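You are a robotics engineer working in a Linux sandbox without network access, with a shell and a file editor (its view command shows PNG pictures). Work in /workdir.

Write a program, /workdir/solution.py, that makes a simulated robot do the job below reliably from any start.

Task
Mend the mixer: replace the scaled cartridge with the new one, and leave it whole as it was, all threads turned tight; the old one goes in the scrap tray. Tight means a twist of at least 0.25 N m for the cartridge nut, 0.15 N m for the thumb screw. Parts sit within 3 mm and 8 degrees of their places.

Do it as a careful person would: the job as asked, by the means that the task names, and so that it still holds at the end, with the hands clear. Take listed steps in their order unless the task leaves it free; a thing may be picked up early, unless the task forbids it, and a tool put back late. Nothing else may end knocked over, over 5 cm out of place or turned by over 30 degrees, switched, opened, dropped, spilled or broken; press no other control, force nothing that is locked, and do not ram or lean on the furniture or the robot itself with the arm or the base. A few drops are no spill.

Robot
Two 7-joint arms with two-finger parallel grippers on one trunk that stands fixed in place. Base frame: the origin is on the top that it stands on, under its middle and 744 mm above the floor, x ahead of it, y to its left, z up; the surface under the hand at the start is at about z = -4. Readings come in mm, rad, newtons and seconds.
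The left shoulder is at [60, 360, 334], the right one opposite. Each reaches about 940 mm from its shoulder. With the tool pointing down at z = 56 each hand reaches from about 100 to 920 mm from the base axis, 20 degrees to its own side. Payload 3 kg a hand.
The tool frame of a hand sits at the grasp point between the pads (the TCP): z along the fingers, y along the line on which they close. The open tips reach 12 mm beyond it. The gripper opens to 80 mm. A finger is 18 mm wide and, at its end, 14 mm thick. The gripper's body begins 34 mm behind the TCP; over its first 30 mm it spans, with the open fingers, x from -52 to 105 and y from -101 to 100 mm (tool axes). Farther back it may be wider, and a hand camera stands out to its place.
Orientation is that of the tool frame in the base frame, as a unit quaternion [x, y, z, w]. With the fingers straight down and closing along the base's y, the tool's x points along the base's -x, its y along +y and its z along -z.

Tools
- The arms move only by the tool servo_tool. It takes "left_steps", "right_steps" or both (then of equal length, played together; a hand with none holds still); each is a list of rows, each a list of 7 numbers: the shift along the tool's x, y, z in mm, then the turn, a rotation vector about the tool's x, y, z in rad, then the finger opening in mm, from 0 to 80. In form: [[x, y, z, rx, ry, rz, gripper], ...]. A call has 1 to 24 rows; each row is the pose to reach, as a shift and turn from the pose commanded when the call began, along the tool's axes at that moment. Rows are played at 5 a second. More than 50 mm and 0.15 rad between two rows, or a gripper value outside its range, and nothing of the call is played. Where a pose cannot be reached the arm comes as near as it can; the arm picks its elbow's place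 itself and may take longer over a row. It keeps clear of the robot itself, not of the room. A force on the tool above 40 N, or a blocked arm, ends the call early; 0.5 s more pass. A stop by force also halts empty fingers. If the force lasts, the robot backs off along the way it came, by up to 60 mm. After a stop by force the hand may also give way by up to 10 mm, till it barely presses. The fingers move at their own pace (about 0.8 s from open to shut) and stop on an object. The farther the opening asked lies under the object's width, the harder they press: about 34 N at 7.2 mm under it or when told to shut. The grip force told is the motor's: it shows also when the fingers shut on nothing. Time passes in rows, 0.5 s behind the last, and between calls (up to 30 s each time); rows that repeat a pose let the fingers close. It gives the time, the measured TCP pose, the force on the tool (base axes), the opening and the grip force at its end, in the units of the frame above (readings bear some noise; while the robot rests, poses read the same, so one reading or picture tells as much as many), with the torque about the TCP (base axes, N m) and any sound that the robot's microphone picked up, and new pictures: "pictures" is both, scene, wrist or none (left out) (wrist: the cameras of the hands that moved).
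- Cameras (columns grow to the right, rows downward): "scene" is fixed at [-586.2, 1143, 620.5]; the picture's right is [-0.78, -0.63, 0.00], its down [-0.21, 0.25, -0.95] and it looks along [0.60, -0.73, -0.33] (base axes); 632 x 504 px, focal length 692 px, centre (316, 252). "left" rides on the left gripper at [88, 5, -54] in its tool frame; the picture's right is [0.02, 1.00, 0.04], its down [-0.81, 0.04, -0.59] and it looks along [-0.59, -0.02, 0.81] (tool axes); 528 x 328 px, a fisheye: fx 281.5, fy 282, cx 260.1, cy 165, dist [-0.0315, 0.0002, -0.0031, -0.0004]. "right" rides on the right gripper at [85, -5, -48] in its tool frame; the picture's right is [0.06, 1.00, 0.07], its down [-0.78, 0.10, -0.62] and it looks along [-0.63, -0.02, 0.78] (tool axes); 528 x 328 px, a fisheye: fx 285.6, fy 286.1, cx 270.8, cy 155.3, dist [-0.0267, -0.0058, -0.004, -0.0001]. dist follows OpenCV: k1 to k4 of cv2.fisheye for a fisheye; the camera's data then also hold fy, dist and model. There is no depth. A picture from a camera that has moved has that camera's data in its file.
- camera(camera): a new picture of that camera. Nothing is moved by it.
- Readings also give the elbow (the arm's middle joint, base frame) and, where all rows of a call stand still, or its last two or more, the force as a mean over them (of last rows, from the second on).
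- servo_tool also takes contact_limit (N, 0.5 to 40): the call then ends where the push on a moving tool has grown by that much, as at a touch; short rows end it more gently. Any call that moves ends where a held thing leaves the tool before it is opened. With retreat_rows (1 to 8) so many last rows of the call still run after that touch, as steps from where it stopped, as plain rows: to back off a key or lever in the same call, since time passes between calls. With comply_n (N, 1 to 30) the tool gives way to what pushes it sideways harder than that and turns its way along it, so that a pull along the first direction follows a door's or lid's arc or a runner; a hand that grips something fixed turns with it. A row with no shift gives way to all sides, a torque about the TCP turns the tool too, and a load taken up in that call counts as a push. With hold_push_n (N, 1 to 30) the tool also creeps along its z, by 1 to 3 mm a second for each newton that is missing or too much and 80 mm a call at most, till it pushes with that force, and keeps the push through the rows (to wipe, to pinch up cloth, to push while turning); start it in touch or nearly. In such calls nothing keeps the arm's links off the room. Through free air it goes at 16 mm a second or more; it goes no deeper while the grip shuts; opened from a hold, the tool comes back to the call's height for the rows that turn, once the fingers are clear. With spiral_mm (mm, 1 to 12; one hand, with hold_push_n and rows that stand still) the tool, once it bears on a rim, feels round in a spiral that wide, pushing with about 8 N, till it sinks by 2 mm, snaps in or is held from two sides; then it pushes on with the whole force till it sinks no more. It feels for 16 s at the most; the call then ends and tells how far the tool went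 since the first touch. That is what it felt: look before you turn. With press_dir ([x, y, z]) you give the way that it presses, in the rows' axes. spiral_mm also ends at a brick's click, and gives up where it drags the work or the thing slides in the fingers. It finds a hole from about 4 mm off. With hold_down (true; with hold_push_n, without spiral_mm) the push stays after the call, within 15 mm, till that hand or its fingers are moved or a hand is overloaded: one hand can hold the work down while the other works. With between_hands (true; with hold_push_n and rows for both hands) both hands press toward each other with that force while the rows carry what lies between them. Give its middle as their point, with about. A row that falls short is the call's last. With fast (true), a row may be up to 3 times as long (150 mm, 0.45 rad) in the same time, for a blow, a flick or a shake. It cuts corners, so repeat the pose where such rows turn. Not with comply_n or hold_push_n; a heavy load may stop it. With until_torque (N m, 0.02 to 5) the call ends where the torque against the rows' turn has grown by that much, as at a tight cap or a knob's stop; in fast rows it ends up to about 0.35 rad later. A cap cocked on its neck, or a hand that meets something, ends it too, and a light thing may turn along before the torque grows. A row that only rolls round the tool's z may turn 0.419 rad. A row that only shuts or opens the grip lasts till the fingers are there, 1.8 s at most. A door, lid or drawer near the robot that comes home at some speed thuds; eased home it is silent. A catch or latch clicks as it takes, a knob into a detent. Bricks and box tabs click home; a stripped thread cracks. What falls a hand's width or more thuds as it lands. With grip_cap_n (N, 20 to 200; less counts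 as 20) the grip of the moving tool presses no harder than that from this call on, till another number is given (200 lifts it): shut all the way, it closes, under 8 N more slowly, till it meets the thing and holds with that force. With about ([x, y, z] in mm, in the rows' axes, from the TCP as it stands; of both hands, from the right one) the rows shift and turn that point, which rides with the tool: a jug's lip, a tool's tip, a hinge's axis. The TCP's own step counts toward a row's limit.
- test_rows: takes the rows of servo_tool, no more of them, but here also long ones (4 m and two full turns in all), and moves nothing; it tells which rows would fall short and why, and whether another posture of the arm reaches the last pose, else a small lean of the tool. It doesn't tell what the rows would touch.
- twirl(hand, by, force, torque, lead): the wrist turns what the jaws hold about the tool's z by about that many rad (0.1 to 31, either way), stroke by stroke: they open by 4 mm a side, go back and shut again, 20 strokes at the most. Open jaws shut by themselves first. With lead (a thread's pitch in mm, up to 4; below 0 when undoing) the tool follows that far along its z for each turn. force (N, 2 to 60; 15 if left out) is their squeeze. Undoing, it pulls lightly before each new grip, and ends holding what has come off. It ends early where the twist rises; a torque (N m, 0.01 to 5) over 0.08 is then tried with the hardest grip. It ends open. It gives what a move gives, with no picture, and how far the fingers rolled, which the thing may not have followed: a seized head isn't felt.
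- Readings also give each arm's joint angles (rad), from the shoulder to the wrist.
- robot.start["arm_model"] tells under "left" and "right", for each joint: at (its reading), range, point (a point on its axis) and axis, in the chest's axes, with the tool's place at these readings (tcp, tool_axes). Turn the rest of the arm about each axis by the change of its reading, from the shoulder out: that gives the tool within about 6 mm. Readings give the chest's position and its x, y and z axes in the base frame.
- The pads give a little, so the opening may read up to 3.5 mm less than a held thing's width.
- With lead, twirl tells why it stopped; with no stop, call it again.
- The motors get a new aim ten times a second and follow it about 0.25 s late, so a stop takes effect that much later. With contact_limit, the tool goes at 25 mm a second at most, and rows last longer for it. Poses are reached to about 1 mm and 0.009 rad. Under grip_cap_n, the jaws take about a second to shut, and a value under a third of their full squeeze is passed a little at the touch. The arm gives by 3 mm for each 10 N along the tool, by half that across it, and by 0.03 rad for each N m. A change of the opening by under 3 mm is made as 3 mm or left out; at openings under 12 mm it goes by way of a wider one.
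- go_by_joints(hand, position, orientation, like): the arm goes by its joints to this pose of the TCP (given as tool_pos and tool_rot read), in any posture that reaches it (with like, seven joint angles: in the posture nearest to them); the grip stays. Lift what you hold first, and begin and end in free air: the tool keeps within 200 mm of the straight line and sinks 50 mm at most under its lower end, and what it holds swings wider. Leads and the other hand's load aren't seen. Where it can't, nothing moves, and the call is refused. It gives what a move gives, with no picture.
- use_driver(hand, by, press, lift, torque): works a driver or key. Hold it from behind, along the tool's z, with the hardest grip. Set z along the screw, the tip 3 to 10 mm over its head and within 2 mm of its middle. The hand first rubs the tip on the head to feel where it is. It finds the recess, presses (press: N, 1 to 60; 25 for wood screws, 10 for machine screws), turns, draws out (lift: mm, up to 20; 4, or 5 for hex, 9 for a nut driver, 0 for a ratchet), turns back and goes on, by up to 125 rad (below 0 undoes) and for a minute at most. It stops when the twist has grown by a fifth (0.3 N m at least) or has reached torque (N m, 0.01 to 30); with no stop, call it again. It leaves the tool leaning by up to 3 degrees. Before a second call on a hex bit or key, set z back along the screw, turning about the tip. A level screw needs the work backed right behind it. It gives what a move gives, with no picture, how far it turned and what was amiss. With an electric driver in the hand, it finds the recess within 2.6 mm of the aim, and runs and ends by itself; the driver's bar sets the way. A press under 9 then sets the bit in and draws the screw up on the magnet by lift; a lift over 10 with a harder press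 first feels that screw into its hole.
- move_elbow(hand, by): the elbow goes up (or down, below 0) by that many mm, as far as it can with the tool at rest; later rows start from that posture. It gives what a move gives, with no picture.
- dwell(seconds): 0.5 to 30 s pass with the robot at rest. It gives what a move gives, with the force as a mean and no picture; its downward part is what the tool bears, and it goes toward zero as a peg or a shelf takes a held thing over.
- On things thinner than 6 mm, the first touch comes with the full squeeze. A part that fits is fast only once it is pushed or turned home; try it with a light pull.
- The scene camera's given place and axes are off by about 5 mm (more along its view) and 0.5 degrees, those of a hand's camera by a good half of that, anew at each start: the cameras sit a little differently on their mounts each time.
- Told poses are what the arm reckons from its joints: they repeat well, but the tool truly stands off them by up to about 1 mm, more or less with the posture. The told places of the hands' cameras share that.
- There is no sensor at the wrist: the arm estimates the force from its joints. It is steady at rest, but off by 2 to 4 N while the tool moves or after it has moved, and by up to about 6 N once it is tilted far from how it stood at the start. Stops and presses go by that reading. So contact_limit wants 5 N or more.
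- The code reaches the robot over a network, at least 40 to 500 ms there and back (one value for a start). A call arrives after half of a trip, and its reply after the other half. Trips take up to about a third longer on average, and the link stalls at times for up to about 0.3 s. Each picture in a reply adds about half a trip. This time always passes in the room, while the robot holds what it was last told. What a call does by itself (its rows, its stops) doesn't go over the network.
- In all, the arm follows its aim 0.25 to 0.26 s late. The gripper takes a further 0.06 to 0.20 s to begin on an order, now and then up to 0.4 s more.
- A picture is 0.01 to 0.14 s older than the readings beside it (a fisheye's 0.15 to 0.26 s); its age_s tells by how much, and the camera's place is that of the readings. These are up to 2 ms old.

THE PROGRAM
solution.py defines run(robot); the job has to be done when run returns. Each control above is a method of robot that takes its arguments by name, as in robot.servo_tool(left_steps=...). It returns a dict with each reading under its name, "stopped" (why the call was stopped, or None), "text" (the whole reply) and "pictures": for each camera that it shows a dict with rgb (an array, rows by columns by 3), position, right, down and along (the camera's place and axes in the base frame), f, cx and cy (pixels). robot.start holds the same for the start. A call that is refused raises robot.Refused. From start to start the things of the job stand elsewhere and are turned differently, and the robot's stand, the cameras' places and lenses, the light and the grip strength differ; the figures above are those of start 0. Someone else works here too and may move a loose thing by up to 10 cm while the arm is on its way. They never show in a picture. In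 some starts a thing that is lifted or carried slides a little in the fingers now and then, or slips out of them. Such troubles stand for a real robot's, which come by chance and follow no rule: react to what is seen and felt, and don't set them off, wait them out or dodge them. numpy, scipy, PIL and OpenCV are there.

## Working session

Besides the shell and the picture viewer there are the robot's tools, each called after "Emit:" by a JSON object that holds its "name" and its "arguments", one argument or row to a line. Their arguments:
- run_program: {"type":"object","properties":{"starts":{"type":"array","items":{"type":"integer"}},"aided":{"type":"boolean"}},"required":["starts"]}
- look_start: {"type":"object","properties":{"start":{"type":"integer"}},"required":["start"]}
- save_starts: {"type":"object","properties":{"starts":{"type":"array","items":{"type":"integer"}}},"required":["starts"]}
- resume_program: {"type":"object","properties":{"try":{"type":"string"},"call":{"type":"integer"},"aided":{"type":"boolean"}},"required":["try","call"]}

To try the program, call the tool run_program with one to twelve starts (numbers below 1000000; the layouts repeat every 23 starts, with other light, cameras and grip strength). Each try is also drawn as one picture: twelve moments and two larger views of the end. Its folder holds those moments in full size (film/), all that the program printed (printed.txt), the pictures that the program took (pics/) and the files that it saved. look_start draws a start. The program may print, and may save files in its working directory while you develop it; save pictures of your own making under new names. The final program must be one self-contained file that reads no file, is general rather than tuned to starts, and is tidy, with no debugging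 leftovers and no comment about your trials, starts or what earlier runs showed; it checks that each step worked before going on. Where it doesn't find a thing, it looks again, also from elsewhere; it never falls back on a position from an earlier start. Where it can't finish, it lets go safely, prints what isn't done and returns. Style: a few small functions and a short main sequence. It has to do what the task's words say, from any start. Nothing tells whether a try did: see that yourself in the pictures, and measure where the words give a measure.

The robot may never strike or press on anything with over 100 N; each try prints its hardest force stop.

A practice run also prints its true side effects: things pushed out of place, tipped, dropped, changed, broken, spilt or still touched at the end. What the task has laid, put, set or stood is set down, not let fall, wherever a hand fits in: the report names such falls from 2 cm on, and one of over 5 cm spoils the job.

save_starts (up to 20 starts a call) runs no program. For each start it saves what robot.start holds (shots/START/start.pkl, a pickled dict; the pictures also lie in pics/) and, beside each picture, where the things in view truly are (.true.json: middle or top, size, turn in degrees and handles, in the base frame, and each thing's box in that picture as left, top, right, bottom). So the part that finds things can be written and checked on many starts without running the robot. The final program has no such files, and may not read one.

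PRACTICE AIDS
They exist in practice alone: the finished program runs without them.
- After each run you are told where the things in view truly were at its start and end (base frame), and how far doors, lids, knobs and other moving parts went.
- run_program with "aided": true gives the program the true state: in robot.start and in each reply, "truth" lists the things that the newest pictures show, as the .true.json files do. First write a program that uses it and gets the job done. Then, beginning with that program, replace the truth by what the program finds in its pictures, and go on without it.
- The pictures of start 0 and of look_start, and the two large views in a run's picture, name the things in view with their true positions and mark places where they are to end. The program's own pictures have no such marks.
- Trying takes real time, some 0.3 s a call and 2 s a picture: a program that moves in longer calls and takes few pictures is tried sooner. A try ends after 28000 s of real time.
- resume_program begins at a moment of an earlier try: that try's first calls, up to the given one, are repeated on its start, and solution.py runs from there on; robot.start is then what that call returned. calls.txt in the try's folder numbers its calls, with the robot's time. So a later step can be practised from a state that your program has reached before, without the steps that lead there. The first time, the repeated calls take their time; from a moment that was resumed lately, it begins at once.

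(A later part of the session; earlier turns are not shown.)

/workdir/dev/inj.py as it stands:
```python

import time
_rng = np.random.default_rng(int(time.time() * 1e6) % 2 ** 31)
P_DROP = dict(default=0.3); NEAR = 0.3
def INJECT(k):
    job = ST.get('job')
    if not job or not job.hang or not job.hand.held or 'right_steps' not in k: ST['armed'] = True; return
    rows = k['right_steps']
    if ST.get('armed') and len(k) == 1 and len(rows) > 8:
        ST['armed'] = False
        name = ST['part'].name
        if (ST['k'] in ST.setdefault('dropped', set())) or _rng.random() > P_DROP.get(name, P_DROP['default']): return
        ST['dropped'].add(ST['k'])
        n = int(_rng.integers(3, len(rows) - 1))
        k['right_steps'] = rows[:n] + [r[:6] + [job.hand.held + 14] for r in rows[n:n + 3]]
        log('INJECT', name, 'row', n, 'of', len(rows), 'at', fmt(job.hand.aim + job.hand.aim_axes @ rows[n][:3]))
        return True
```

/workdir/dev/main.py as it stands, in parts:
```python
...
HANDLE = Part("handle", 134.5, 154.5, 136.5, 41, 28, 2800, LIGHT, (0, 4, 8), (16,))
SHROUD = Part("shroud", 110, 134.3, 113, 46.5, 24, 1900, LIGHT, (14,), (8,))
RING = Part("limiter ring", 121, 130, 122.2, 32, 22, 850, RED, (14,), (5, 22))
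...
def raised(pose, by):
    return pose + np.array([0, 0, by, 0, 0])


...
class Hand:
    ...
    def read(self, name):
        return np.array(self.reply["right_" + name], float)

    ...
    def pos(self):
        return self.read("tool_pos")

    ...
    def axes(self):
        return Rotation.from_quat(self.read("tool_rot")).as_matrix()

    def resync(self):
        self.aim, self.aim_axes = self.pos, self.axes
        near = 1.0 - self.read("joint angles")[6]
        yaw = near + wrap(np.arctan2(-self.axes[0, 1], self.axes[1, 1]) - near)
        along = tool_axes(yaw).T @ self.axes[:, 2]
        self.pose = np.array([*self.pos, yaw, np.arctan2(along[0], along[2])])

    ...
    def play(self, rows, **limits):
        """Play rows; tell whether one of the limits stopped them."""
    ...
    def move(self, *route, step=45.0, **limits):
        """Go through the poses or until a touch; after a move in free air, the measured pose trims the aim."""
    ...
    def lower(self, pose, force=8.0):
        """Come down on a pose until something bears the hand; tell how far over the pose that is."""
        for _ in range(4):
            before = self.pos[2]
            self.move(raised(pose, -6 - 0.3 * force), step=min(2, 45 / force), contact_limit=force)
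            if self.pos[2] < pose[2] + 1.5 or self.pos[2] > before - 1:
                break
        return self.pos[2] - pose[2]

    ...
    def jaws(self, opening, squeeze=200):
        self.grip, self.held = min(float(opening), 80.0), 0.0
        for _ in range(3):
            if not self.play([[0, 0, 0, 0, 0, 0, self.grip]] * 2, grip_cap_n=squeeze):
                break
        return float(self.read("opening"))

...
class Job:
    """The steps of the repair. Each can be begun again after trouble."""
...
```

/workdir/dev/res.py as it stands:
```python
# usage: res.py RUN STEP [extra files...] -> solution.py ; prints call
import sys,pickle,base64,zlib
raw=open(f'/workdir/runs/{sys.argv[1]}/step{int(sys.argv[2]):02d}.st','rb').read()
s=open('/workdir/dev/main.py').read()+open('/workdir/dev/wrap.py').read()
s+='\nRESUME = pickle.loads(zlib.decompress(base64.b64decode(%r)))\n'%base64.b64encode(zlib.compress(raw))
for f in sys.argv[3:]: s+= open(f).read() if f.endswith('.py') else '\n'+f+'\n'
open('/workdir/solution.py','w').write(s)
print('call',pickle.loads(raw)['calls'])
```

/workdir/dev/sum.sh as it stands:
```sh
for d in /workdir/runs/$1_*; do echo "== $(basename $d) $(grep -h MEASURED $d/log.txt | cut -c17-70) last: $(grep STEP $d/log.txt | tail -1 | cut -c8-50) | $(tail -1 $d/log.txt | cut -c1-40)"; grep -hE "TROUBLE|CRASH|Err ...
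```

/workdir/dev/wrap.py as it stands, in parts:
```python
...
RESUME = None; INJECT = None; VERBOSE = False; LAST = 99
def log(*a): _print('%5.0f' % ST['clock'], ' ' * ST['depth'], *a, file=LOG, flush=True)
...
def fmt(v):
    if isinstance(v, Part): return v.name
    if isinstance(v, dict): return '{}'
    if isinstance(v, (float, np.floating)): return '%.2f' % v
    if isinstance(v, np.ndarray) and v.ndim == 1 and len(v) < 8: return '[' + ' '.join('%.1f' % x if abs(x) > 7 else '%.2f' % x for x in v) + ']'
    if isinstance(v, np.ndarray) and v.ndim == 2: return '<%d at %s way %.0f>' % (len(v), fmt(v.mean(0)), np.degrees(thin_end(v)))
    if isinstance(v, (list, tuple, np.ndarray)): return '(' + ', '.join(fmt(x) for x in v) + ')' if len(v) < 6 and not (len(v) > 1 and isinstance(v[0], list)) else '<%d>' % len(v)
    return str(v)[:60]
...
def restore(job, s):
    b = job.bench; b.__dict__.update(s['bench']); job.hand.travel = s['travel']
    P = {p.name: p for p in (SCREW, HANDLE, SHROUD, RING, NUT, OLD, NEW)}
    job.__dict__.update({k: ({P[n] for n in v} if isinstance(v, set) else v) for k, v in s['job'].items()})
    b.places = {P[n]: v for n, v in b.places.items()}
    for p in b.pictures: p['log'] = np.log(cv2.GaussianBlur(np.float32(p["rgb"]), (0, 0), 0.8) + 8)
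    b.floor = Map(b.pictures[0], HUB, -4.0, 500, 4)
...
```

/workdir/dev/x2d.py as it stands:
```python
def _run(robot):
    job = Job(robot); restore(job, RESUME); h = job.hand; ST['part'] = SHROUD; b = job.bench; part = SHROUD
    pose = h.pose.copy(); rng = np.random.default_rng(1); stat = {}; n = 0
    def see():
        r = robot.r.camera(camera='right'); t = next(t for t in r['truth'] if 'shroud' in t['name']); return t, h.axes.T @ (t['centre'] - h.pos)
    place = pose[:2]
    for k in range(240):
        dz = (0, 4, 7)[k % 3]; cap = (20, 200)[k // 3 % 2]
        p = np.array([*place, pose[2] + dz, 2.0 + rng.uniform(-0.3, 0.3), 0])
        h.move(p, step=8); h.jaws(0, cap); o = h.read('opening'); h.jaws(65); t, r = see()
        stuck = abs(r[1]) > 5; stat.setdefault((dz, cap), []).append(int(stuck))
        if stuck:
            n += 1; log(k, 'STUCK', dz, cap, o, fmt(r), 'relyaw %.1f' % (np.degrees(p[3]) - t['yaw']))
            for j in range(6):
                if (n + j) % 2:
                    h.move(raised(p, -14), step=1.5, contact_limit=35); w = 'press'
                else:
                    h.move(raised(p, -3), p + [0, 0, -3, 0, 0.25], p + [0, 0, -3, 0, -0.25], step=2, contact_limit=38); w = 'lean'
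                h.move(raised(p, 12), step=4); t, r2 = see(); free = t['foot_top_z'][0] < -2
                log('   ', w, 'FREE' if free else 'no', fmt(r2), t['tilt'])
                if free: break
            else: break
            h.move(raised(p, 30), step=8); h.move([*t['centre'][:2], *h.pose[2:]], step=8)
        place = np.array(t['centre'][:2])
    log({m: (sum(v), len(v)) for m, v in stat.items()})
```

Emit:
{"name": "resume_program", "arguments": {
  "try": "027_start115",
  "call": 422,
  "aided": true
}}

```text
start 115: the program ran to its end; ended at 909 s after 74 calls; force stops 0; side effects: mt dome is still touched; picture: runs/040_start115/film.png
truly, at the start (base frame, mm): new cartridge middle [28.0, 95.0, 38.0], turned 131.0 degrees; mixer handle middle [108.0, 166.0, 138.0], turned -93.0 degrees; tap shroud middle [140.0, 164.0, 115.0], turned -93.0 degrees; scrap top [162.0, -64.0, 0.0], turned -108.0 degrees; leaflet middle [363.0, 435.0, 120.0], turned -81.0 degrees; screw rest middle [201.0, 397.0, 6.0], turned -104.0 degrees
truly, at the end (base frame, mm): mixer handle middle [288.0, 62.0, 6.0], turned -93.0 degrees; cartridge nut middle [140.0, 164.0, 104.0], turned 76.0 degrees; tap shroud middle [318.0, -39.0, 8.0], turned -93.0 degrees; scaled cartridge middle [162.0, -66.0, 42.0], turned -24.0 degrees; scrap top [162.0, -64.0, 0.0], turned -108.0 degrees; scrap tray middle [162.0, -64.0, 12.0], turned -108.0 degrees
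```

```bash
cd /workdir && cut -c7-150 runs/040_start115/log.txt | tail -70
```

```text
 180 45.56 45.3 turned -1.0 y -0.2
 180 45.54 45.3 turned 1.0 y 6.5
 END
```

```bash
cd /workdir && cat > dev/x2.py <<'EOF'

def _run(robot):
    job = Job(robot); restore(job, RESUME); h = job.hand; ST['part'] = SHROUD; b = job.bench; part = SHROUD
    pose = h.pose.copy(); rng = np.random.default_rng(2); n = 0
    def see():
        r = robot.r.camera(camera='right'); t = next(t for t in r['truth'] if 'shroud' in t['name']); return t, h.axes.T @ (t['centre'] - h.pos)
    place = pose[:2]
    for k in range(90):
        p = np.array([*place, pose[2] + 3.5, 2.0 + rng.uniform(-0.3, 0.3), 0])
        h.move(p, step=8)
        for _ in range(6): h.jaws(0, 28); h.jaws(62)
        t, r = see()
        if abs(r[1]) > 5:
            n += 1; log(k * 6, 'STUCK', fmt(r), 'relyaw %.1f' % (np.degrees(p[3]) - t['yaw']))
            for j in range(4):
                a = -np.sign(r[1]) * (0.14 if j == 0 else 0.26); F = 25 if j < 2 else 35
                h.move(raised(p, 8), step=4); h.jaws(51); g = h.grip
                h.play([[0, 0, 1.5 * max(i - 1, 0), a * min(i + 1, 2) / 2, 0, 0, g] for i in range(16)], contact_limit=F); z = h.pos[2] - p[2]
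                h.play([[0, 0, -5 * i, -a * i / 2, 0, 0, g] for i in (1, 2)]); h.resync()
                h.jaws(62); h.move(raised(p, 12), step=4); t, r2 = see(); free = t['foot_top_z'][0] < -2
                log('   ', a, F, 'z %.1f' % z, 'FREE' if free else 'no', fmt(r2), t['tilt'])
                if free: break
            else: break
            h.move(raised(p, 30), step=8); h.move([*t['centre'][:2], *h.pose[2:]], step=8)
        place = np.array(t['centre'][:2])
EOF
python3 dev/res.py 027_start115 13 dev/x2.py
```

```text
call 413
```

Emit:
{"name": "resume_program", "arguments": {
  "try": "027_start115",
  "call": 422,
  "aided": true
}}

```text
start 115: the program ran to its end; ended at 2871 s after 1261 calls; force stops 0; side effects: none; picture: runs/041_start115/film.png
truly, at the start (base frame, mm): new cartridge middle [28.0, 95.0, 38.0], turned 131.0 degrees; mixer handle middle [108.0, 166.0, 138.0], turned -93.0 degrees; tap shroud middle [140.0, 164.0, 115.0], turned -93.0 degrees; scrap top [162.0, -64.0, 0.0], turned -108.0 degrees; leaflet middle [363.0, 435.0, 120.0], turned -81.0 degrees; screw rest middle [201.0, 397.0, 6.0], turned -104.0 degrees
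truly, at the end (base frame, mm): mixer handle middle [288.0, 62.0, 6.0], turned -93.0 degrees; cartridge nut middle [140.0, 164.0, 104.0], turned 76.0 degrees; tap shroud middle [326.0, -37.0, 8.0], turned -92.0 degrees; thumb screw middle [320.0, 60.0, 15.0], turned -121.0 degrees; scaled cartridge middle [162.0, -66.0, 42.0], turned -24.0 degrees; scrap top [162.0, -64.0, 0.0], turned -108.0 degrees; scrap tray middle [162.0, -64.0, 12.0], turned -108.0 degrees
```

```bash
cd /workdir && cut -c7-150 runs/041_start115/log.txt | tail -70
```

```text
 END
```

```bash
cd /workdir && python3 - <<'EOF'
s=open('dev/x2.py').read()
s=s.replace("for k in range(90):","stat = {}\n    for k in range(150):\n        dz = (6, 2.3, 4.7, 1.2, 7.5)[k % 5]").replace("pose[2] + 3.5","pose[2] + dz").replace("log(k * 6, 'STUCK',","log(k, dz, 'STUCK',").replace("for _ in range(6)","for _ in range(4)")
open('dev/x2.py','w').write(s)
EOF
python3 dev/res.py 027_start115 13 dev/x2.py
```

```text
call 413
```

Emit:
{"name": "resume_program", "arguments": {
  "try": "027_start115",
  "call": 422,
  "aided": true
}}

```text
start 115: the program ran to its end; ended at 3329 s after 1573 calls; force stops 0; side effects: none; picture: runs/042_start115/film.png
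truly, at the start (base frame, mm): new cartridge middle [28.0, 95.0, 38.0], turned 131.0 degrees; mixer handle middle [108.0, 166.0, 138.0], turned -93.0 degrees; tap shroud middle [140.0, 164.0, 115.0], turned -93.0 degrees; scrap top [162.0, -64.0, 0.0], turned -108.0 degrees; leaflet middle [363.0, 435.0, 120.0], turned -81.0 degrees; screw rest middle [201.0, 397.0, 6.0], turned -104.0 degrees
truly, at the end (base frame, mm): mixer handle middle [288.0, 62.0, 6.0], turned -93.0 degrees; cartridge nut middle [140.0, 164.0, 104.0], turned 76.0 degrees; tap shroud middle [345.0, -30.0, 8.0], turned -85.0 degrees; thumb screw middle [320.0, 60.0, 15.0], turned -121.0 degrees; scaled cartridge middle [162.0, -66.0, 42.0], turned -24.0 degrees; scrap top [162.0, -64.0, 0.0], turned -108.0 degrees; scrap tray middle [162.0, -64.0, 12.0], turned -108.0 degrees
```

```bash
cd /workdir && cut -c7-150 runs/042_start115/log.txt | tail -70
```

```text
 5 6 STUCK [0.69 -8.3 9.3] relyaw 213.4
     0.14 25 z -4.3 FREE [-0.75 -1.01 21.8] 0
 20 6 STUCK [-0.13 -8.3 9.4] relyaw 202.3
     0.14 25 z -4.3 FREE [0.73 -0.21 21.6] 0
 25 6 STUCK [0.43 -8.2 9.4] relyaw 222.2
     0.14 25 z -4.2 FREE [-0.92 -2.58 22.1] 0
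 80 6 STUCK [-1.03 -8.5 9.8] relyaw 190.8
     0.14 25 z -4.3 FREE [-0.20 -1.27 22.0] 0
 95 6 STUCK [0.49 -8.4 9.4] relyaw 201.0
     0.14 25 z -4.4 FREE [1.21 -1.00 21.0] 0
 100 6 STUCK [0.33 -8.2 9.1] relyaw 202.5
     0.14 25 z -3.8 FREE [1.02 -0.47 21.6] 0
 105 6 STUCK [0.44 8.0 9.5] relyaw 220.5
     -0.14 25 z -4.4 FREE [-0.85 1.43 21.8] 0
 145 6 STUCK [0.02 8.9 9.3] relyaw 191.3
     -0.14 25 z -4.5 FREE [-1.12 0.40 21.5] 0
 END
```

```bash
cd /workdir && sed -i 's/Part("shroud", 110, 134.3, 113,/Part("shroud", 110, 134.3, 116.7,/' dev/main.py && cat dev/main.py dev/wrap.py dev/inj.py > solution.py && grep -n '"shroud"' solution.py
```

```text
47:SHROUD = Part("shroud", 110, 134.3, 116.7, 46.5, 24, 1900, LIGHT, (14,), (8,))
```

Emit:
{"name": "run_program", "arguments": {
  "starts": [115,116,119,121,122,124,125,128,130,131,136,126],
  "aided": true
}}

```text
start 115: the program ran to its end; ended at 325 s after 185 calls; force stops 0; side effects: none; picture: runs/043_start115/film.png
truly, at the start (base frame, mm): new cartridge middle [28.0, 95.0, 38.0], turned 131.0 degrees; mixer handle middle [108.0, 166.0, 138.0], turned -93.0 degrees; tap shroud middle [140.0, 164.0, 115.0], turned -93.0 degrees; scrap top [162.0, -64.0, 0.0], turned -108.0 degrees; leaflet middle [363.0, 435.0, 120.0], turned -81.0 degrees; screw rest middle [201.0, 397.0, 6.0], turned -104.0 degrees
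truly, at the end (base frame, mm): new cartridge middle [28.0, 95.0, 38.0], turned 131.0 degrees; limiter ring middle [140.0, 164.0, 118.0], turned -93.0 degrees; mixer handle middle [287.0, 62.0, 6.0], turned -93.0 degrees; tap shroud middle [141.0, 165.0, 116.0], turned -94.0 degrees; thumb screw middle [320.0, 60.0, 15.0], turned -122.0 degrees; scaled cartridge middle [140.0, 164.0, 100.0], turned -93.0 degrees; scrap top [162.0, -64.0, 0.0], turned -108.0 degrees; scrap tray middle [162.0, -64.0, 12.0], turned -108.0 degrees; screw rest middle [201.0, 397.0, 6.0], turned -104.0 degrees; leaflet middle [363.0, 435.0, 120.0], turned -81.0 degrees

start 116: the program ran to its end; ended at 749 s after 483 calls; force stops 4, the hardest at 42 N; side effects: none; picture: runs/043_start116/film.png
truly, at the start (base frame, mm): new cartridge middle [163.0, 251.0, 35.0], turned 145.0 degrees; mixer handle middle [133.0, 119.0, 131.0], turned -97.0 degrees; tap shroud middle [164.0, 116.0, 110.0], turned -97.0 degrees; thumb screw middle [164.0, 116.0, 141.0], turned -140.0 degrees; scrap top [177.0, -104.0, -2.0], turned -95.0 degrees; leaflet middle [494.0, 370.0, 118.0], turned -109.0 degrees
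truly, at the end (base frame, mm): new cartridge middle [165.0, 116.0, 96.0], turned -97.0 degrees; limiter ring middle [436.0, -11.0, -1.0], turned -97.0 degrees; mixer handle middle [325.0, 53.0, 4.0], turned -98.0 degrees; cartridge nut middle [630.0, 184.0, 12.0], turned -145.0 degrees; tap shroud middle [340.0, -52.0, 6.0], turned -97.0 degrees; thumb screw middle [357.0, 48.0, 12.0], turned -175.0 degrees; scaled cartridge middle [177.0, -106.0, 39.0], turned -16.0 degrees; scrap top [177.0, -104.0, -2.0], turned -95.0 degrees; leaflet middle [555.0, 448.0, 118.0], turned -94.0 degrees

start 119: the program ran to its end; ended at 597 s after 302 calls; force stops 0; side effects: mt old was dropped, not set down; picture: runs/043_start119/film.png
truly, at the start (base frame, mm): new cartridge middle [210.0, 326.0, 35.0], turned -53.0 degrees; mixer handle middle [115.0, 209.0, 139.0], turned -85.0 degrees; tap shroud middle [149.0, 212.0, 116.0], turned -85.0 degrees; thumb screw middle [149.0, 212.0, 150.0], turned 82.0 degrees; scrap top [188.0, 10.0, -5.0], turned -92.0 degrees; leaflet middle [433.0, 516.0, 123.0], turned -78.0 degrees; screw rest middle [137.0, 461.0, 1.0], turned 123.0 degrees
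truly, at the end (base frame, mm): new cartridge middle [210.0, 326.0, 35.0], turned -53.0 degrees; limiter ring middle [464.0, 52.0, -4.0], turned -85.0 degrees; mixer handle middle [326.0, 54.0, 1.0], turned -85.0 degrees; cartridge nut middle [296.0, -132.0, 1.0], turned 12.0 degrees; tap shroud middle [360.0, -47.0, 3.0], turned -85.0 degrees; thumb screw middle [360.0, 57.0, 10.0], turned 47.0 degrees; scaled cartridge middle [546.0, 272.0, 9.0], turned -22.0 degrees; scrap top [188.0, 10.0, -5.0], turned -92.0 degrees; scrap tray middle [188.0, 10.0, 7.0], turned -92.0 degrees; screw rest middle [137.0, 461.0, 1.0], turned 123.0 degrees; leaflet middle [433.0, 516.0, 123.0], turned -78.0 degrees

start 121: the program ran to its end; ended at 609 s after 409 calls; force stops 0; side effects: none; picture: runs/043_start121/film.png
truly, at the start (base frame, mm): new cartridge middle [238.0, 345.0, 40.0], turned -42.0 degrees; mixer handle middle [167.0, 172.0, 149.0], turned -99.0 degrees; tap shroud middle [202.0, 166.0, 124.0], turned -99.0 degrees; thumb screw middle [202.0, 166.0, 159.0], turned 2.0 degrees; scrap top [195.0, -67.0, -2.0], turned -90.0 degrees; leaflet middle [442.0, 346.0, 118.0], turned -99.0 degrees; screw rest middle [227.0, 427.0, 5.0], turned -72.0 degrees
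truly, at the end (base frame, mm): new cartridge middle [238.0, 345.0, 40.0], turned -42.0 degrees; limiter ring middle [479.0, -91.0, -1.0], turned -99.0 degrees; mixer handle middle [328.0, 13.0, 5.0], turned -99.0 degrees; cartridge nut middle [335.0, -196.0, 4.0], turned -130.0 degrees; tap shroud middle [371.0, -96.0, 7.0], turned -99.0 degrees; thumb screw middle [364.0, 7.0, 15.0], turned -27.0 degrees; scaled cartridge middle [391.0, 97.0, 13.0], turned 80.0 degrees; scrap top [195.0, -67.0, -2.0], turned -90.0 degrees; scrap tray middle [195.0, -67.0, 8.0], turned -90.0 degrees; leaflet middle [442.0, 346.0, 118.0], turned -99.0 degrees; screw rest middle [227.0, 427.0, 5.0], turned -72.0 degrees

start 122: the program ran to its end; ended at 687 s after 699 calls; force stops 0; side effects: none; picture: runs/043_start122/film.png
truly, at the start (base frame, mm): new cartridge middle [26.0, 201.0, 40.0], turned 26.0 degrees; mixer handle middle [132.0, 98.0, 150.0], turned -104.0 degrees; tap shroud middle [167.0, 90.0, 125.0], turned -104.0 degrees; thumb screw middle [167.0, 90.0, 160.0], turned 38.0 degrees; scrap top [145.0, -144.0, -2.0], turned -104.0 degrees; leaflet middle [483.0, 373.0, 135.0], turned -91.0 degrees; screw rest middle [293.0, 388.0, 5.0], turned 69.0 degrees
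truly, at the end (base frame, mm): new cartridge middle [534.0, -193.0, 13.0], turned -158.0 degrees; limiter ring middle [416.0, -91.0, -1.0], turned -104.0 degrees; mixer handle middle [340.0, 9.0, 5.0], turned -104.0 degrees; cartridge nut middle [464.0, 4.0, 4.0], turned -6.0 degrees; tap shroud middle [309.0, -92.0, 7.0], turned -103.0 degrees; thumb screw middle [376.0, 0.0, 14.0], turned 136.0 degrees; scaled cartridge middle [144.0, -145.0, 44.0], turned -35.0 degrees; scrap top [145.0, -144.0, -2.0], turned -104.0 degrees; scrap tray middle [145.0, -144.0, 10.0], turned -104.0 degrees

start 124: the program ran to its end; ended at 964 s after 700 calls; force stops 1, the hardest at 40 N; side effects: none; picture: runs/043_start124/film.png
truly, at the start (base frame, mm): new cartridge middle [149.0, 230.0, 36.0], turned -137.0 degrees; mixer handle middle [141.0, 92.0, 131.0], turned -90.0 degrees; tap shroud middle [173.0, 92.0, 110.0], turned -90.0 degrees; thumb screw middle [173.0, 92.0, 142.0], turned 39.0 degrees; scrap top [203.0, -118.0, -1.0], turned -103.0 degrees; leaflet middle [420.0, 367.0, 117.0], turned -109.0 degrees; screw rest middle [207.0, 318.0, 19.0], turned 164.0 degrees
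truly, at the end (base frame, mm): new cartridge middle [173.0, 92.0, 96.0], turned 90.0 degrees; mixer handle middle [141.0, 93.0, 133.0], turned -91.0 degrees; tap shroud middle [173.0, 92.0, 112.0], turned -92.0 degrees; thumb screw middle [173.0, 92.0, 141.0], turned -56.0 degrees; scaled cartridge middle [204.0, -118.0, 39.0], turned -10.0 degrees; scrap top [203.0, -118.0, -1.0], turned -103.0 degrees; scrap tray middle [203.0, -118.0, 10.0], turned -103.0 degrees

start 125: the program ran to its end; ended at 885 s after 531 calls; force stops 0; side effects: none; picture: runs/043_start125/film.png
truly, at the start (base frame, mm): new cartridge middle [172.0, 165.0, 41.0], turned 127.0 degrees; mixer handle middle [156.0, -1.0, 146.0], turned -91.0 degrees; tap shroud middle [191.0, -2.0, 123.0], turned -91.0 degrees; scrap top [227.0, -224.0, 0.0], turned -105.0 degrees; leaflet middle [532.0, 179.0, 121.0], turned -87.0 degrees; scrap tray middle [227.0, -224.0, 10.0], turned -105.0 degrees
truly, at the end (base frame, mm): mixer handle middle [155.0, -1.0, 148.0], turned -92.0 degrees; tap shroud middle [190.0, -2.0, 124.0], turned -91.0 degrees; thumb screw middle [191.0, -2.0, 157.0], turned 6.0 degrees; scaled cartridge middle [228.0, -226.0, 44.0], turned -22.0 degrees; scrap tray middle [227.0, -224.0, 10.0], turned -105.0 degrees

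start 128: the program ran to its end; ended at 666 s after 483 calls; force stops 2, the hardest at 40 N; side effects: none; picture: runs/043_start128/film.png
truly, at the start (base frame, mm): new cartridge middle [132.0, 188.0, 37.0], turned 134.0 degrees; mixer handle middle [144.0, -2.0, 134.0], turned -96.0 degrees; tap shroud middle [176.0, -5.0, 112.0], turned -96.0 degrees; thumb screw middle [176.0, -5.0, 144.0], turned 103.0 degrees; scrap top [183.0, -233.0, 0.0], turned -105.0 degrees; leaflet middle [461.0, 359.0, 130.0], turned -90.0 degrees; screw rest middle [245.0, 320.0, 6.0], turned -52.0 degrees
truly, at the end (base frame, mm): new cartridge middle [183.0, 247.0, 13.0], turned 150.0 degrees; mixer handle middle [336.0, -1.0, 6.0], turned -96.0 degrees; tap shroud middle [353.0, -109.0, 8.0], turned -96.0 degrees; thumb screw middle [368.0, -5.0, 14.0], turned -155.0 degrees; scaled cartridge middle [183.0, -236.0, 41.0], turned -39.0 degrees; scrap top [183.0, -233.0, 0.0], turned -105.0 degrees; screw rest middle [245.0, 320.0, 6.0], turned -52.0 degrees; leaflet middle [461.0, 359.0, 130.0], turned -90.0 degrees

start 130: the program ran to its end; ended at 638 s after 1041 calls; force stops 0; side effects: none; picture: runs/043_start130/film.png
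truly, at the start (base frame, mm): new cartridge middle [236.0, 287.0, 37.0], turned -3.0 degrees; mixer handle middle [152.0, 108.0, 144.0], turned -92.0 degrees; tap shroud middle [187.0, 107.0, 120.0], turned -92.0 degrees; thumb screw middle [187.0, 107.0, 156.0], turned -86.0 degrees; scrap top [209.0, -114.0, -5.0], turned -79.0 degrees; leaflet middle [472.0, 389.0, 127.0], turned -104.0 degrees; screw rest middle [164.0, 433.0, 2.0], turned -81.0 degrees
truly, at the end (base frame, mm): new cartridge middle [227.0, 422.0, 10.0], turned 141.0 degrees; limiter ring middle [440.0, -45.0, -4.0], turned -92.0 degrees; mixer handle middle [353.0, 45.0, 2.0], turned -92.0 degrees; cartridge nut middle [388.0, -128.0, 2.0], turned -8.0 degrees; tap shroud middle [329.0, -30.0, 4.0], turned -83.0 degrees; thumb screw middle [389.0, 44.0, 12.0], turned 13.0 degrees; scaled cartridge middle [211.0, -115.0, 41.0], turned 0.0 degrees; scrap top [209.0, -114.0, -5.0], turned -79.0 degrees; screw rest middle [164.0, 433.0, 2.0], turned -81.0 degrees; leaflet middle [472.0, 389.0, 127.0], turned -104.0 degrees

start 131: the program ran to its end; ended at 566 s after 475 calls; force stops 0; side effects: none; picture: runs/043_start131/film.png
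truly, at the start (base frame, mm): new cartridge middle [96.0, 155.0, 37.0], turned 40.0 degrees; mixer handle middle [142.0, 102.0, 146.0], turned -104.0 degrees; tap shroud middle [177.0, 93.0, 122.0], turned -104.0 degrees; thumb screw middle [177.0, 93.0, 159.0], turned -84.0 degrees; scrap top [126.0, -152.0, -5.0], turned -124.0 degrees; leaflet middle [524.0, 403.0, 121.0], turned -108.0 degrees
truly, at the end (base frame, mm): new cartridge middle [96.0, 155.0, 37.0], turned 40.0 degrees; limiter ring middle [469.0, 51.0, -4.0], turned -104.0 degrees; mixer handle middle [335.0, 38.0, 2.0], turned -104.0 degrees; cartridge nut middle [437.0, -52.0, 1.0], turned -7.0 degrees; tap shroud middle [333.0, -68.0, 4.0], turned -104.0 degrees; thumb screw middle [370.0, 29.0, 11.0], turned 11.0 degrees; scaled cartridge middle [126.0, -154.0, 41.0], turned -37.0 degrees; scrap top [126.0, -152.0, -5.0], turned -124.0 degrees; screw rest middle [217.0, 347.0, 2.0], turned -65.0 degrees; scrap tray middle [126.0, -152.0, 5.0], turned -124.0 degrees

start 136: the program ran to its end; ended at 1055 s after 576 calls; force stops 0; side effects: none; picture: runs/043_start136/film.png
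truly, at the start (base frame, mm): new cartridge middle [194.0, 188.0, 34.0], turned 58.0 degrees; mixer handle middle [100.0, 149.0, 130.0], turned -86.0 degrees; tap shroud middle [131.0, 151.0, 108.0], turned -86.0 degrees; thumb screw middle [131.0, 151.0, 138.0], turned -86.0 degrees; scrap top [174.0, -83.0, -2.0], turned -83.0 degrees; leaflet middle [320.0, 477.0, 127.0], turned -89.0 degrees
truly, at the end (base frame, mm): new cartridge middle [132.0, 151.0, 94.0], turned 94.0 degrees; mixer handle middle [100.0, 149.0, 130.0], turned -86.0 degrees; tap shroud middle [131.0, 151.0, 109.0], turned -39.0 degrees; thumb screw middle [131.0, 151.0, 138.0], turned 65.0 degrees; scaled cartridge middle [175.0, -85.0, 38.0], turned -6.0 degrees; scrap tray middle [174.0, -83.0, 9.0], turned -83.0 degrees

start 126: the program ran to its end; ended at 371 s after 241 calls; force stops 0; side effects: none; picture: runs/043_start126/film.png
truly, at the start (base frame, mm): new cartridge middle [338.0, 270.0, 33.0], turned -133.0 degrees; mixer handle middle [116.0, 191.0, 132.0], turned -84.0 degrees; tap shroud middle [149.0, 194.0, 110.0], turned -84.0 degrees; thumb screw middle [149.0, 194.0, 143.0], turned -149.0 degrees; scrap top [207.0, -19.0, -5.0], turned -103.0 degrees; leaflet middle [387.0, 569.0, 135.0], turned -79.0 degrees
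truly, at the end (base frame, mm): new cartridge middle [338.0, 270.0, 33.0], turned -133.0 degrees; limiter ring middle [460.0, 51.0, -5.0], turned -83.0 degrees; mixer handle middle [328.0, 52.0, 1.0], turned -84.0 degrees; cartridge nut middle [149.0, 194.0, 100.0], turned -84.0 degrees; tap shroud middle [376.0, -44.0, 3.0], turned -57.0 degrees; thumb screw middle [360.0, 55.0, 9.0], turned -54.0 degrees; scaled cartridge middle [149.0, 194.0, 95.0], turned -84.0 degrees; scrap top [207.0, -19.0, -5.0], turned -103.0 degrees; scrap tray middle [207.0, -19.0, 5.0], turned -103.0 degrees; screw rest middle [116.0, 528.0, 1.0], turned -141.0 degrees; leaflet middle [387.0, 569.0, 135.0], turned -79.0 degrees
```

```bash
cd /workdir; N=9 W=170 bash dev/sum.sh 043
```

```text
== 043_start115 [140.5 164.5] table -3.8 scale 0.970 lever -93.0 mount last: STEP 5 take_off limiter ring call 158 |   325  END
  248     INJECT shroud row 11 of 24 at [140.5 164.5 175.8]
  255     TROUBLE in approach the held thing left the tool [140.3 164.7 175.5 2.00 0.00] open 0.0 call 143 
  278     TRUE FELL shroud [141.0, 165.0, 116.0] yaw -94.0 tilt 0 [104.0, 128.0]
  292     TROUBLE in shut_on the fingers did not find the part [140.5 164.5 126.8 2.00 0.00] open 45.0 call 164 
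  304     TROUBLE in shut_on the fingers did not find the part [140.5 164.5 126.8 2.00 0.00] open 45.0 call 171 
  313     TROUBLE in shut_on the fingers did not find the part [140.5 164.5 126.8 2.00 0.00] open 45.0 call 177 
  323     TROUBLE in shut_on the fingers did not find the part [140.5 164.5 126.8 2.00 0.00] open 45.0 call 183 
  325  PRINT Not done: take_off limiter ring, unscrew cartridge nut, take_off cartridge nut, scrap scaled cartridge, refit new cartridge, refit cartridge nut, tighten car
== 043_start116 [164.2 115.7] table -5.4 scale 0.947 lever -96.5 mount last: STEP 10 refit cartridge nut call 310 |   748  END
  339     INJECT cartridge nut row 16 of 24 at [211.1 41.6 174.6]
  346     TROUBLE in approach the held thing left the tool [242.8 -7.9 174.3 2.00 -0.01] open 0.0 call 199 
  366     TRUE FELL cartridge nut [630.0, 184.0, 12.0] yaw -145.0 tilt 90 [-9.0, 33.0]
  447      ELBOW [293.0, -367.2, 562.0] [-0.382, 0.702, 1.328, 2.267, -0.18, 1.002, -1.934]
  466      ELBOW [-119.2, -203.9, 559.0] [-0.363, -0.812, 1.449, 2.597, 0.438, 1.014, -1.372]
  468      ELBOW [-89.1, -173.1, 557.0] [-0.546, -0.764, 1.669, 2.681, 0.515, 0.785, -1.403]
  496    ELBOW [-36.0, -216.8, 611.0] [-0.511, -0.422, 1.902, 2.403, 0.649, 0.703, -0.56]
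  504     ELBOW [38.9, -216.1, 625.9] [-1.049, -0.237, 2.435, 2.44, 0.304, 0.538, -0.319]
  522      ELBOW [161.0, -114.1, 524.1] [-1.787, -0.73, 2.548, 1.669, -0.01, 0.506, -2.238]
== 043_start119 [148.9 211.9] table -8.7 scale 1.023 lever -85.5 mount last: STEP 8 scrap scaled cartridge call 238 |   596  END
  225     INJECT handle row 7 of 24 at [148.9 211.9 164.9]
  231     TROUBLE in approach the held thing left the tool [148.7 212.3 175.1 2.72 0.00] open 20.8 call 125 
  254     TRUE FELL handle [114.0, 210.0, 142.0] yaw -86.0 tilt 11 [121.0, 163.0]
  254     TRUE FELL thumb screw [146.0, 214.0, 157.0] yaw 51.0 tilt 11 [141.0, 173.0]
  484     INJECT scaled cartridge row 17 of 24 at [170.1 95.4 189.6]
  491     TROUBLE in approach the held thing left the tool [180.0 36.8 189.1 1.66 -0.00] open 0.0 call 253 
  513     TRUE FELL scaled cartridge [546.0, 272.0, 9.0] yaw -22.0 tilt 90 [-16.0, 34.0]
  550     TROUBLE in shut_on the fingers did not find the part [148.9 211.9 119.9 2.00 0.00] open 0.0 call 280 
  572     TROUBLE in shut_on the fingers did not find the part [148.9 211.9 119.9 2.00 0.00] open 0.0 call 290 
== 043_start121 [202.6 167.2] table -4.6 scale 1.060 lever -99.0 mount last: STEP 8 scrap scaled cartridge call 247 |   609  END
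  334     INJECT cartridge nut row 10 of 24 at [202.6 167.2 193.5]
  340     TROUBLE in approach the held thing left the tool [202.4 167.0 193.3 2.00 0.00] open 0.0 call 215 
  358     TRUE FELL cartridge nut [202.0, 166.0, 118.0] yaw -130.0 tilt 0 [108.0, 128.0]
  418     STOP stopped in row 21 (right hand): the held thing left the tool; the commanded pose is now the measured one
  418     TROUBLE in approach the held thing left the tool [208.4 67.3 200.2 2.60 -0.18] open 0.0 call 260 
  438     TRUE FELL scaled cartridge [391.0, 97.0, 13.0] yaw 80.0 tilt 90 [-8.0, 34.0]
  474      TRUE FELL scaled cartridge [391.0, 97.0, 13.0] yaw 80.0 tilt 90 [-8.0, 34.0]
  492        TROUBLE in approach no way to reach it [312.2 92.8 200.4 3.20 0.50] open 43.9 call 318 
  531      TRUE FELL scaled cartridge [391.0, 97.0, 13.0] yaw 80.0 tilt 90 [-8.0, 34.0]
== 043_start122 [167.3 89.6] table -5.9 scale 1.071 lever -103.5 mount last: STEP 9 refit new cartridge call 237 |   687  END
  174     INJECT handle row 21 of 24 at [356.0 8.0 184.3]
  182     TROUBLE in approach the held thing left the tool [356.1 7.9 123.6 2.41 -0.00] open 0.0 call 116 
  201     TRUE FELL handle [340.0, 9.0, 5.0] yaw -104.0 tilt 0 [-6.0, 16.0]
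  201     TRUE FELL thumb screw [376.0, 0.0, 14.0] yaw 136.0 tilt 0 [1.0, 28.0]
  510    INJECT new cartridge row 14 of 24 at [339.5 -192.0 192.3]
  516    TROUBLE in approach the held thing left the tool [339.2 -191.9 219.2 0.67 -0.00] open 0.0 call 554 
  535     TRUE FELL new cartridge [534.0, -193.0, 13.0] yaw -158.0 tilt 90 [-10.0, 36.0]
  570      TRUE FELL new cartridge [534.0, -193.0, 13.0] yaw -158.0 tilt 90 [-10.0, 36.0]
  588        TROUBLE in approach no way to reach it [492.3 -149.9 198.0 2.40 0.50] open 44.1 call 611 
== 043_start124 [173.0 91.7] table -4.7 scale 0.948 lever -90.5 mount  last: STEP 16 scrap scaled cartridge call 694 |   964  END
  314     STOP stopped in row 14 (right hand): the force on the tool passed its limit at 40 N (the readings are from after the stop); t
  334     INJECT scaled cartridge row 6 of 24 at [173.0 91.7 137.4]
  338     TROUBLE in approach the held thing left the tool [173.6 91.7 153.2 2.60 -0.53] open 14.6 call 223 
  356     TRUE FELL scaled cartridge [172.0, 92.0, 111.0] yaw -90.0 tilt 0 [70.0, 152.0]
  434      INJECT new cartridge row 9 of 24 at [149.0 229.9 90.2]
  438      TROUBLE in approach the held thing left the tool [148.1 230.1 90.9 2.39 -0.35] open 0.0 call 331 
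  456     TRUE FELL new cartridge [152.0, 237.0, 36.0] yaw -137.0 tilt 0 [-5.0, 76.0]
== 043_start125 [190.6 -1.77] table -3.9 scale 1.045 lever -91.0 mount last: STEP 16 scrap scaled cartridge call 526 |   885  END
  346      ELBOW [-46.9, -451.1, 629.1] [0.82, -0.691, 0.202, 2.73, -0.171, 1.496, -0.606]
  377     ELBOW [-68.1, -495.1, 602.8] [0.833, -0.86, 0.044, 2.925, -0.143, 1.138, -1.189]
  596    INJECT limiter ring row 16 of 24 at [344.2 112.4 181.5]
  604    TROUBLE in approach the held thing left the tool [318.7 92.8 181.4 2.17 -0.01] open 0.0 call 370 
  621     TRUE FELL limiter ring [348.0, 113.0, 0.0] yaw -79.0 tilt 0 [-4.0, 5.0]
== 043_start126 [149.1 194.2] table -8.5 scale 0.977 lever -84.0 mount last: STEP 6 unscrew cartridge nut call 204 |   370  END
  174     INJECT handle row 7 of 24 at [149.1 194.2 158.8]
  178     TROUBLE in approach the held thing left the tool [149.3 194.4 167.4 2.75 -0.00] open 19.6 call 117 
  198     TRUE FELL handle [116.0, 191.0, 132.0] yaw -84.0 tilt 3 [119.0, 145.0]
  198     TRUE FELL thumb screw [149.0, 194.0, 145.0] yaw -54.0 tilt 0 [132.0, 158.0]
  267     INJECT limiter ring row 6 of 24 at [149.1 194.2 144.9]
  272     TROUBLE in approach the held thing left the tool [150.2 194.9 160.7 2.00 -0.00] open 0.0 call 172 
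  290     TRUE FELL limiter ring [149.0, 194.0, 113.0] yaw -84.0 tilt 0 [109.0, 118.0]
  336   TROUBLE in unscrew a pose is out of reach [149.9 194.4 114.5 0.97 -0.00] open 56.2 call 212 
  347   TROUBLE in unscrew a pose is out of reach [148.6 194.6 113.5 0.98 0.00] open 55.9 call 221 
== 043_start128 [175.3 -4.44] table -2.7 scale 0.948 lever -95.5 mount last: STEP 9 refit new cartridge call 316 |   666  END
  165     INJECT handle row 4 of 24 at [175.3 -4.44 150.7]
  170     TROUBLE in approach the held thing left the tool [175.0 -4.50 160.5 2.54 -0.00] open 19.5 call 115 
  187     TRUE FELL handle [144.0, -2.0, 133.0] yaw -96.0 tilt 4 [120.0, 146.0]
  187     TRUE FELL thumb screw [175.0, -5.0, 146.0] yaw -155.0 tilt 0 [134.0, 158.0]
  254     INJECT limiter ring row 3 of 24 at [175.3 -4.44 131.2]
  258     TROUBLE in approach the held thing left the tool [175.3 -4.30 136.5 2.00 0.00] open 13.3 call 169 
  277     TRUE FELL limiter ring [176.0, -5.0, 115.0] yaw -96.0 tilt 0 [111.0, 120.0]
  289     STOP stopped in row 18 (right hand): the force on the tool passed its limit at 40 N (the readings are from after the stop); t
  387     INJECT cartridge nut row 8 of 24 at [175.3 -4.44 159.9]
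== 043_start130 [186.9 107.2] table -8.2 scale 1.056 lever -91.5 mount last: STEP 9 refit new cartridge call 298 |   638  END
  170     INJECT handle row 14 of 24 at [215.6 98.2 179.9]
  176     TROUBLE in approach the held thing left the tool [273.0 79.5 179.9 2.61 -0.00] open 0.0 call 116 
  194     TRUE FELL handle [151.0, 108.0, 147.0] yaw -91.0 tilt 10 [127.0, 166.0]
  194     TRUE FELL thumb screw [186.0, 106.0, 160.0] yaw 14.0 tilt 10 [144.0, 176.0]
  239     INJECT shroud row 19 of 24 at [322.7 -15.2 184.8]
  248     TROUBLE in approach the held thing left the tool [368.0 -55.9 184.4 2.20 0.00] open 0.0 call 158 
  266     TRUE FELL shroud [329.0, -30.0, 4.0] yaw -83.0 tilt 0 [-8.0, 17.0]
  369     INJECT cartridge nut row 12 of 24 at [186.9 107.2 189.4]
  375     TROUBLE in approach the held thing left the tool [207.1 83.6 189.7 2.00 -0.00] open 0.0 call 241 
== 043_start131 [176.8 92.9] table -8.8 scale 1.078 lever -104.5 mount last: STEP 9 refit new cartridge call 226 |   565  END
  440      TROUBLE in straddle the fingers met something [96.1 154.6 91.5 -0.40 0.00] open 44.3 call 242 
  481      TROUBLE in straddle the fingers met something [94.3 154.6 91.4 -0.20 0.00] open 44.0 call 319 
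  523      TROUBLE in straddle the fingers met something [94.7 154.5 91.3 -0.20 -0.00] open 44.0 call 396 
  564      TROUBLE in straddle the fingers met something [94.5 154.8 91.2 -0.20 0.00] open 44.0 call 473 
  565  PRINT Not done: refit new cartridge, refit cartridge nut, tighten cartridge nut, refit limiter ring, refit shroud, refit handle, tighten thumb screw, scrap scaled 
== 043_start136 [130.7 151.0] table -6.3 scale 0.932 lever -86.0 mount last: STEP 16 scrap scaled cartridge call 570 |  1054  END
  382     INJECT cartridge nut row 15 of 24 at [168.1 99.6 171.2]
  390     TROUBLE in approach the held thing left the tool [205.3 47.8 171.5 2.14 -0.00] open 0.0 call 220 
  411     TRUE FELL cartridge nut [183.0, 81.0, 8.0] yaw 26.0 tilt 20 [-8.0, 23.0]
  537    INJECT cartridge nut row 4 of 22 at [183.3 78.5 27.9]
  542    TROUBLE in approach the held thing left the tool [183.0 78.2 38.3 2.00 -0.00] open 0.0 call 303 
  563     TRUE FELL cartridge nut [182.0, 81.0, 8.0] yaw 28.0 tilt 20 [-8.0, 23.0]
  741    INJECT limiter ring row 9 of 24 at [420.5 44.1 41.8]
  748    TROUBLE in approach the held thing left the tool [420.5 44.4 41.2 2.00 0.00] open 0.0 call 411 
  769     TRUE FELL limiter ring [420.0, 42.0, -2.0] yaw -85.0 tilt 0 [-6.0, 2.0]
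```

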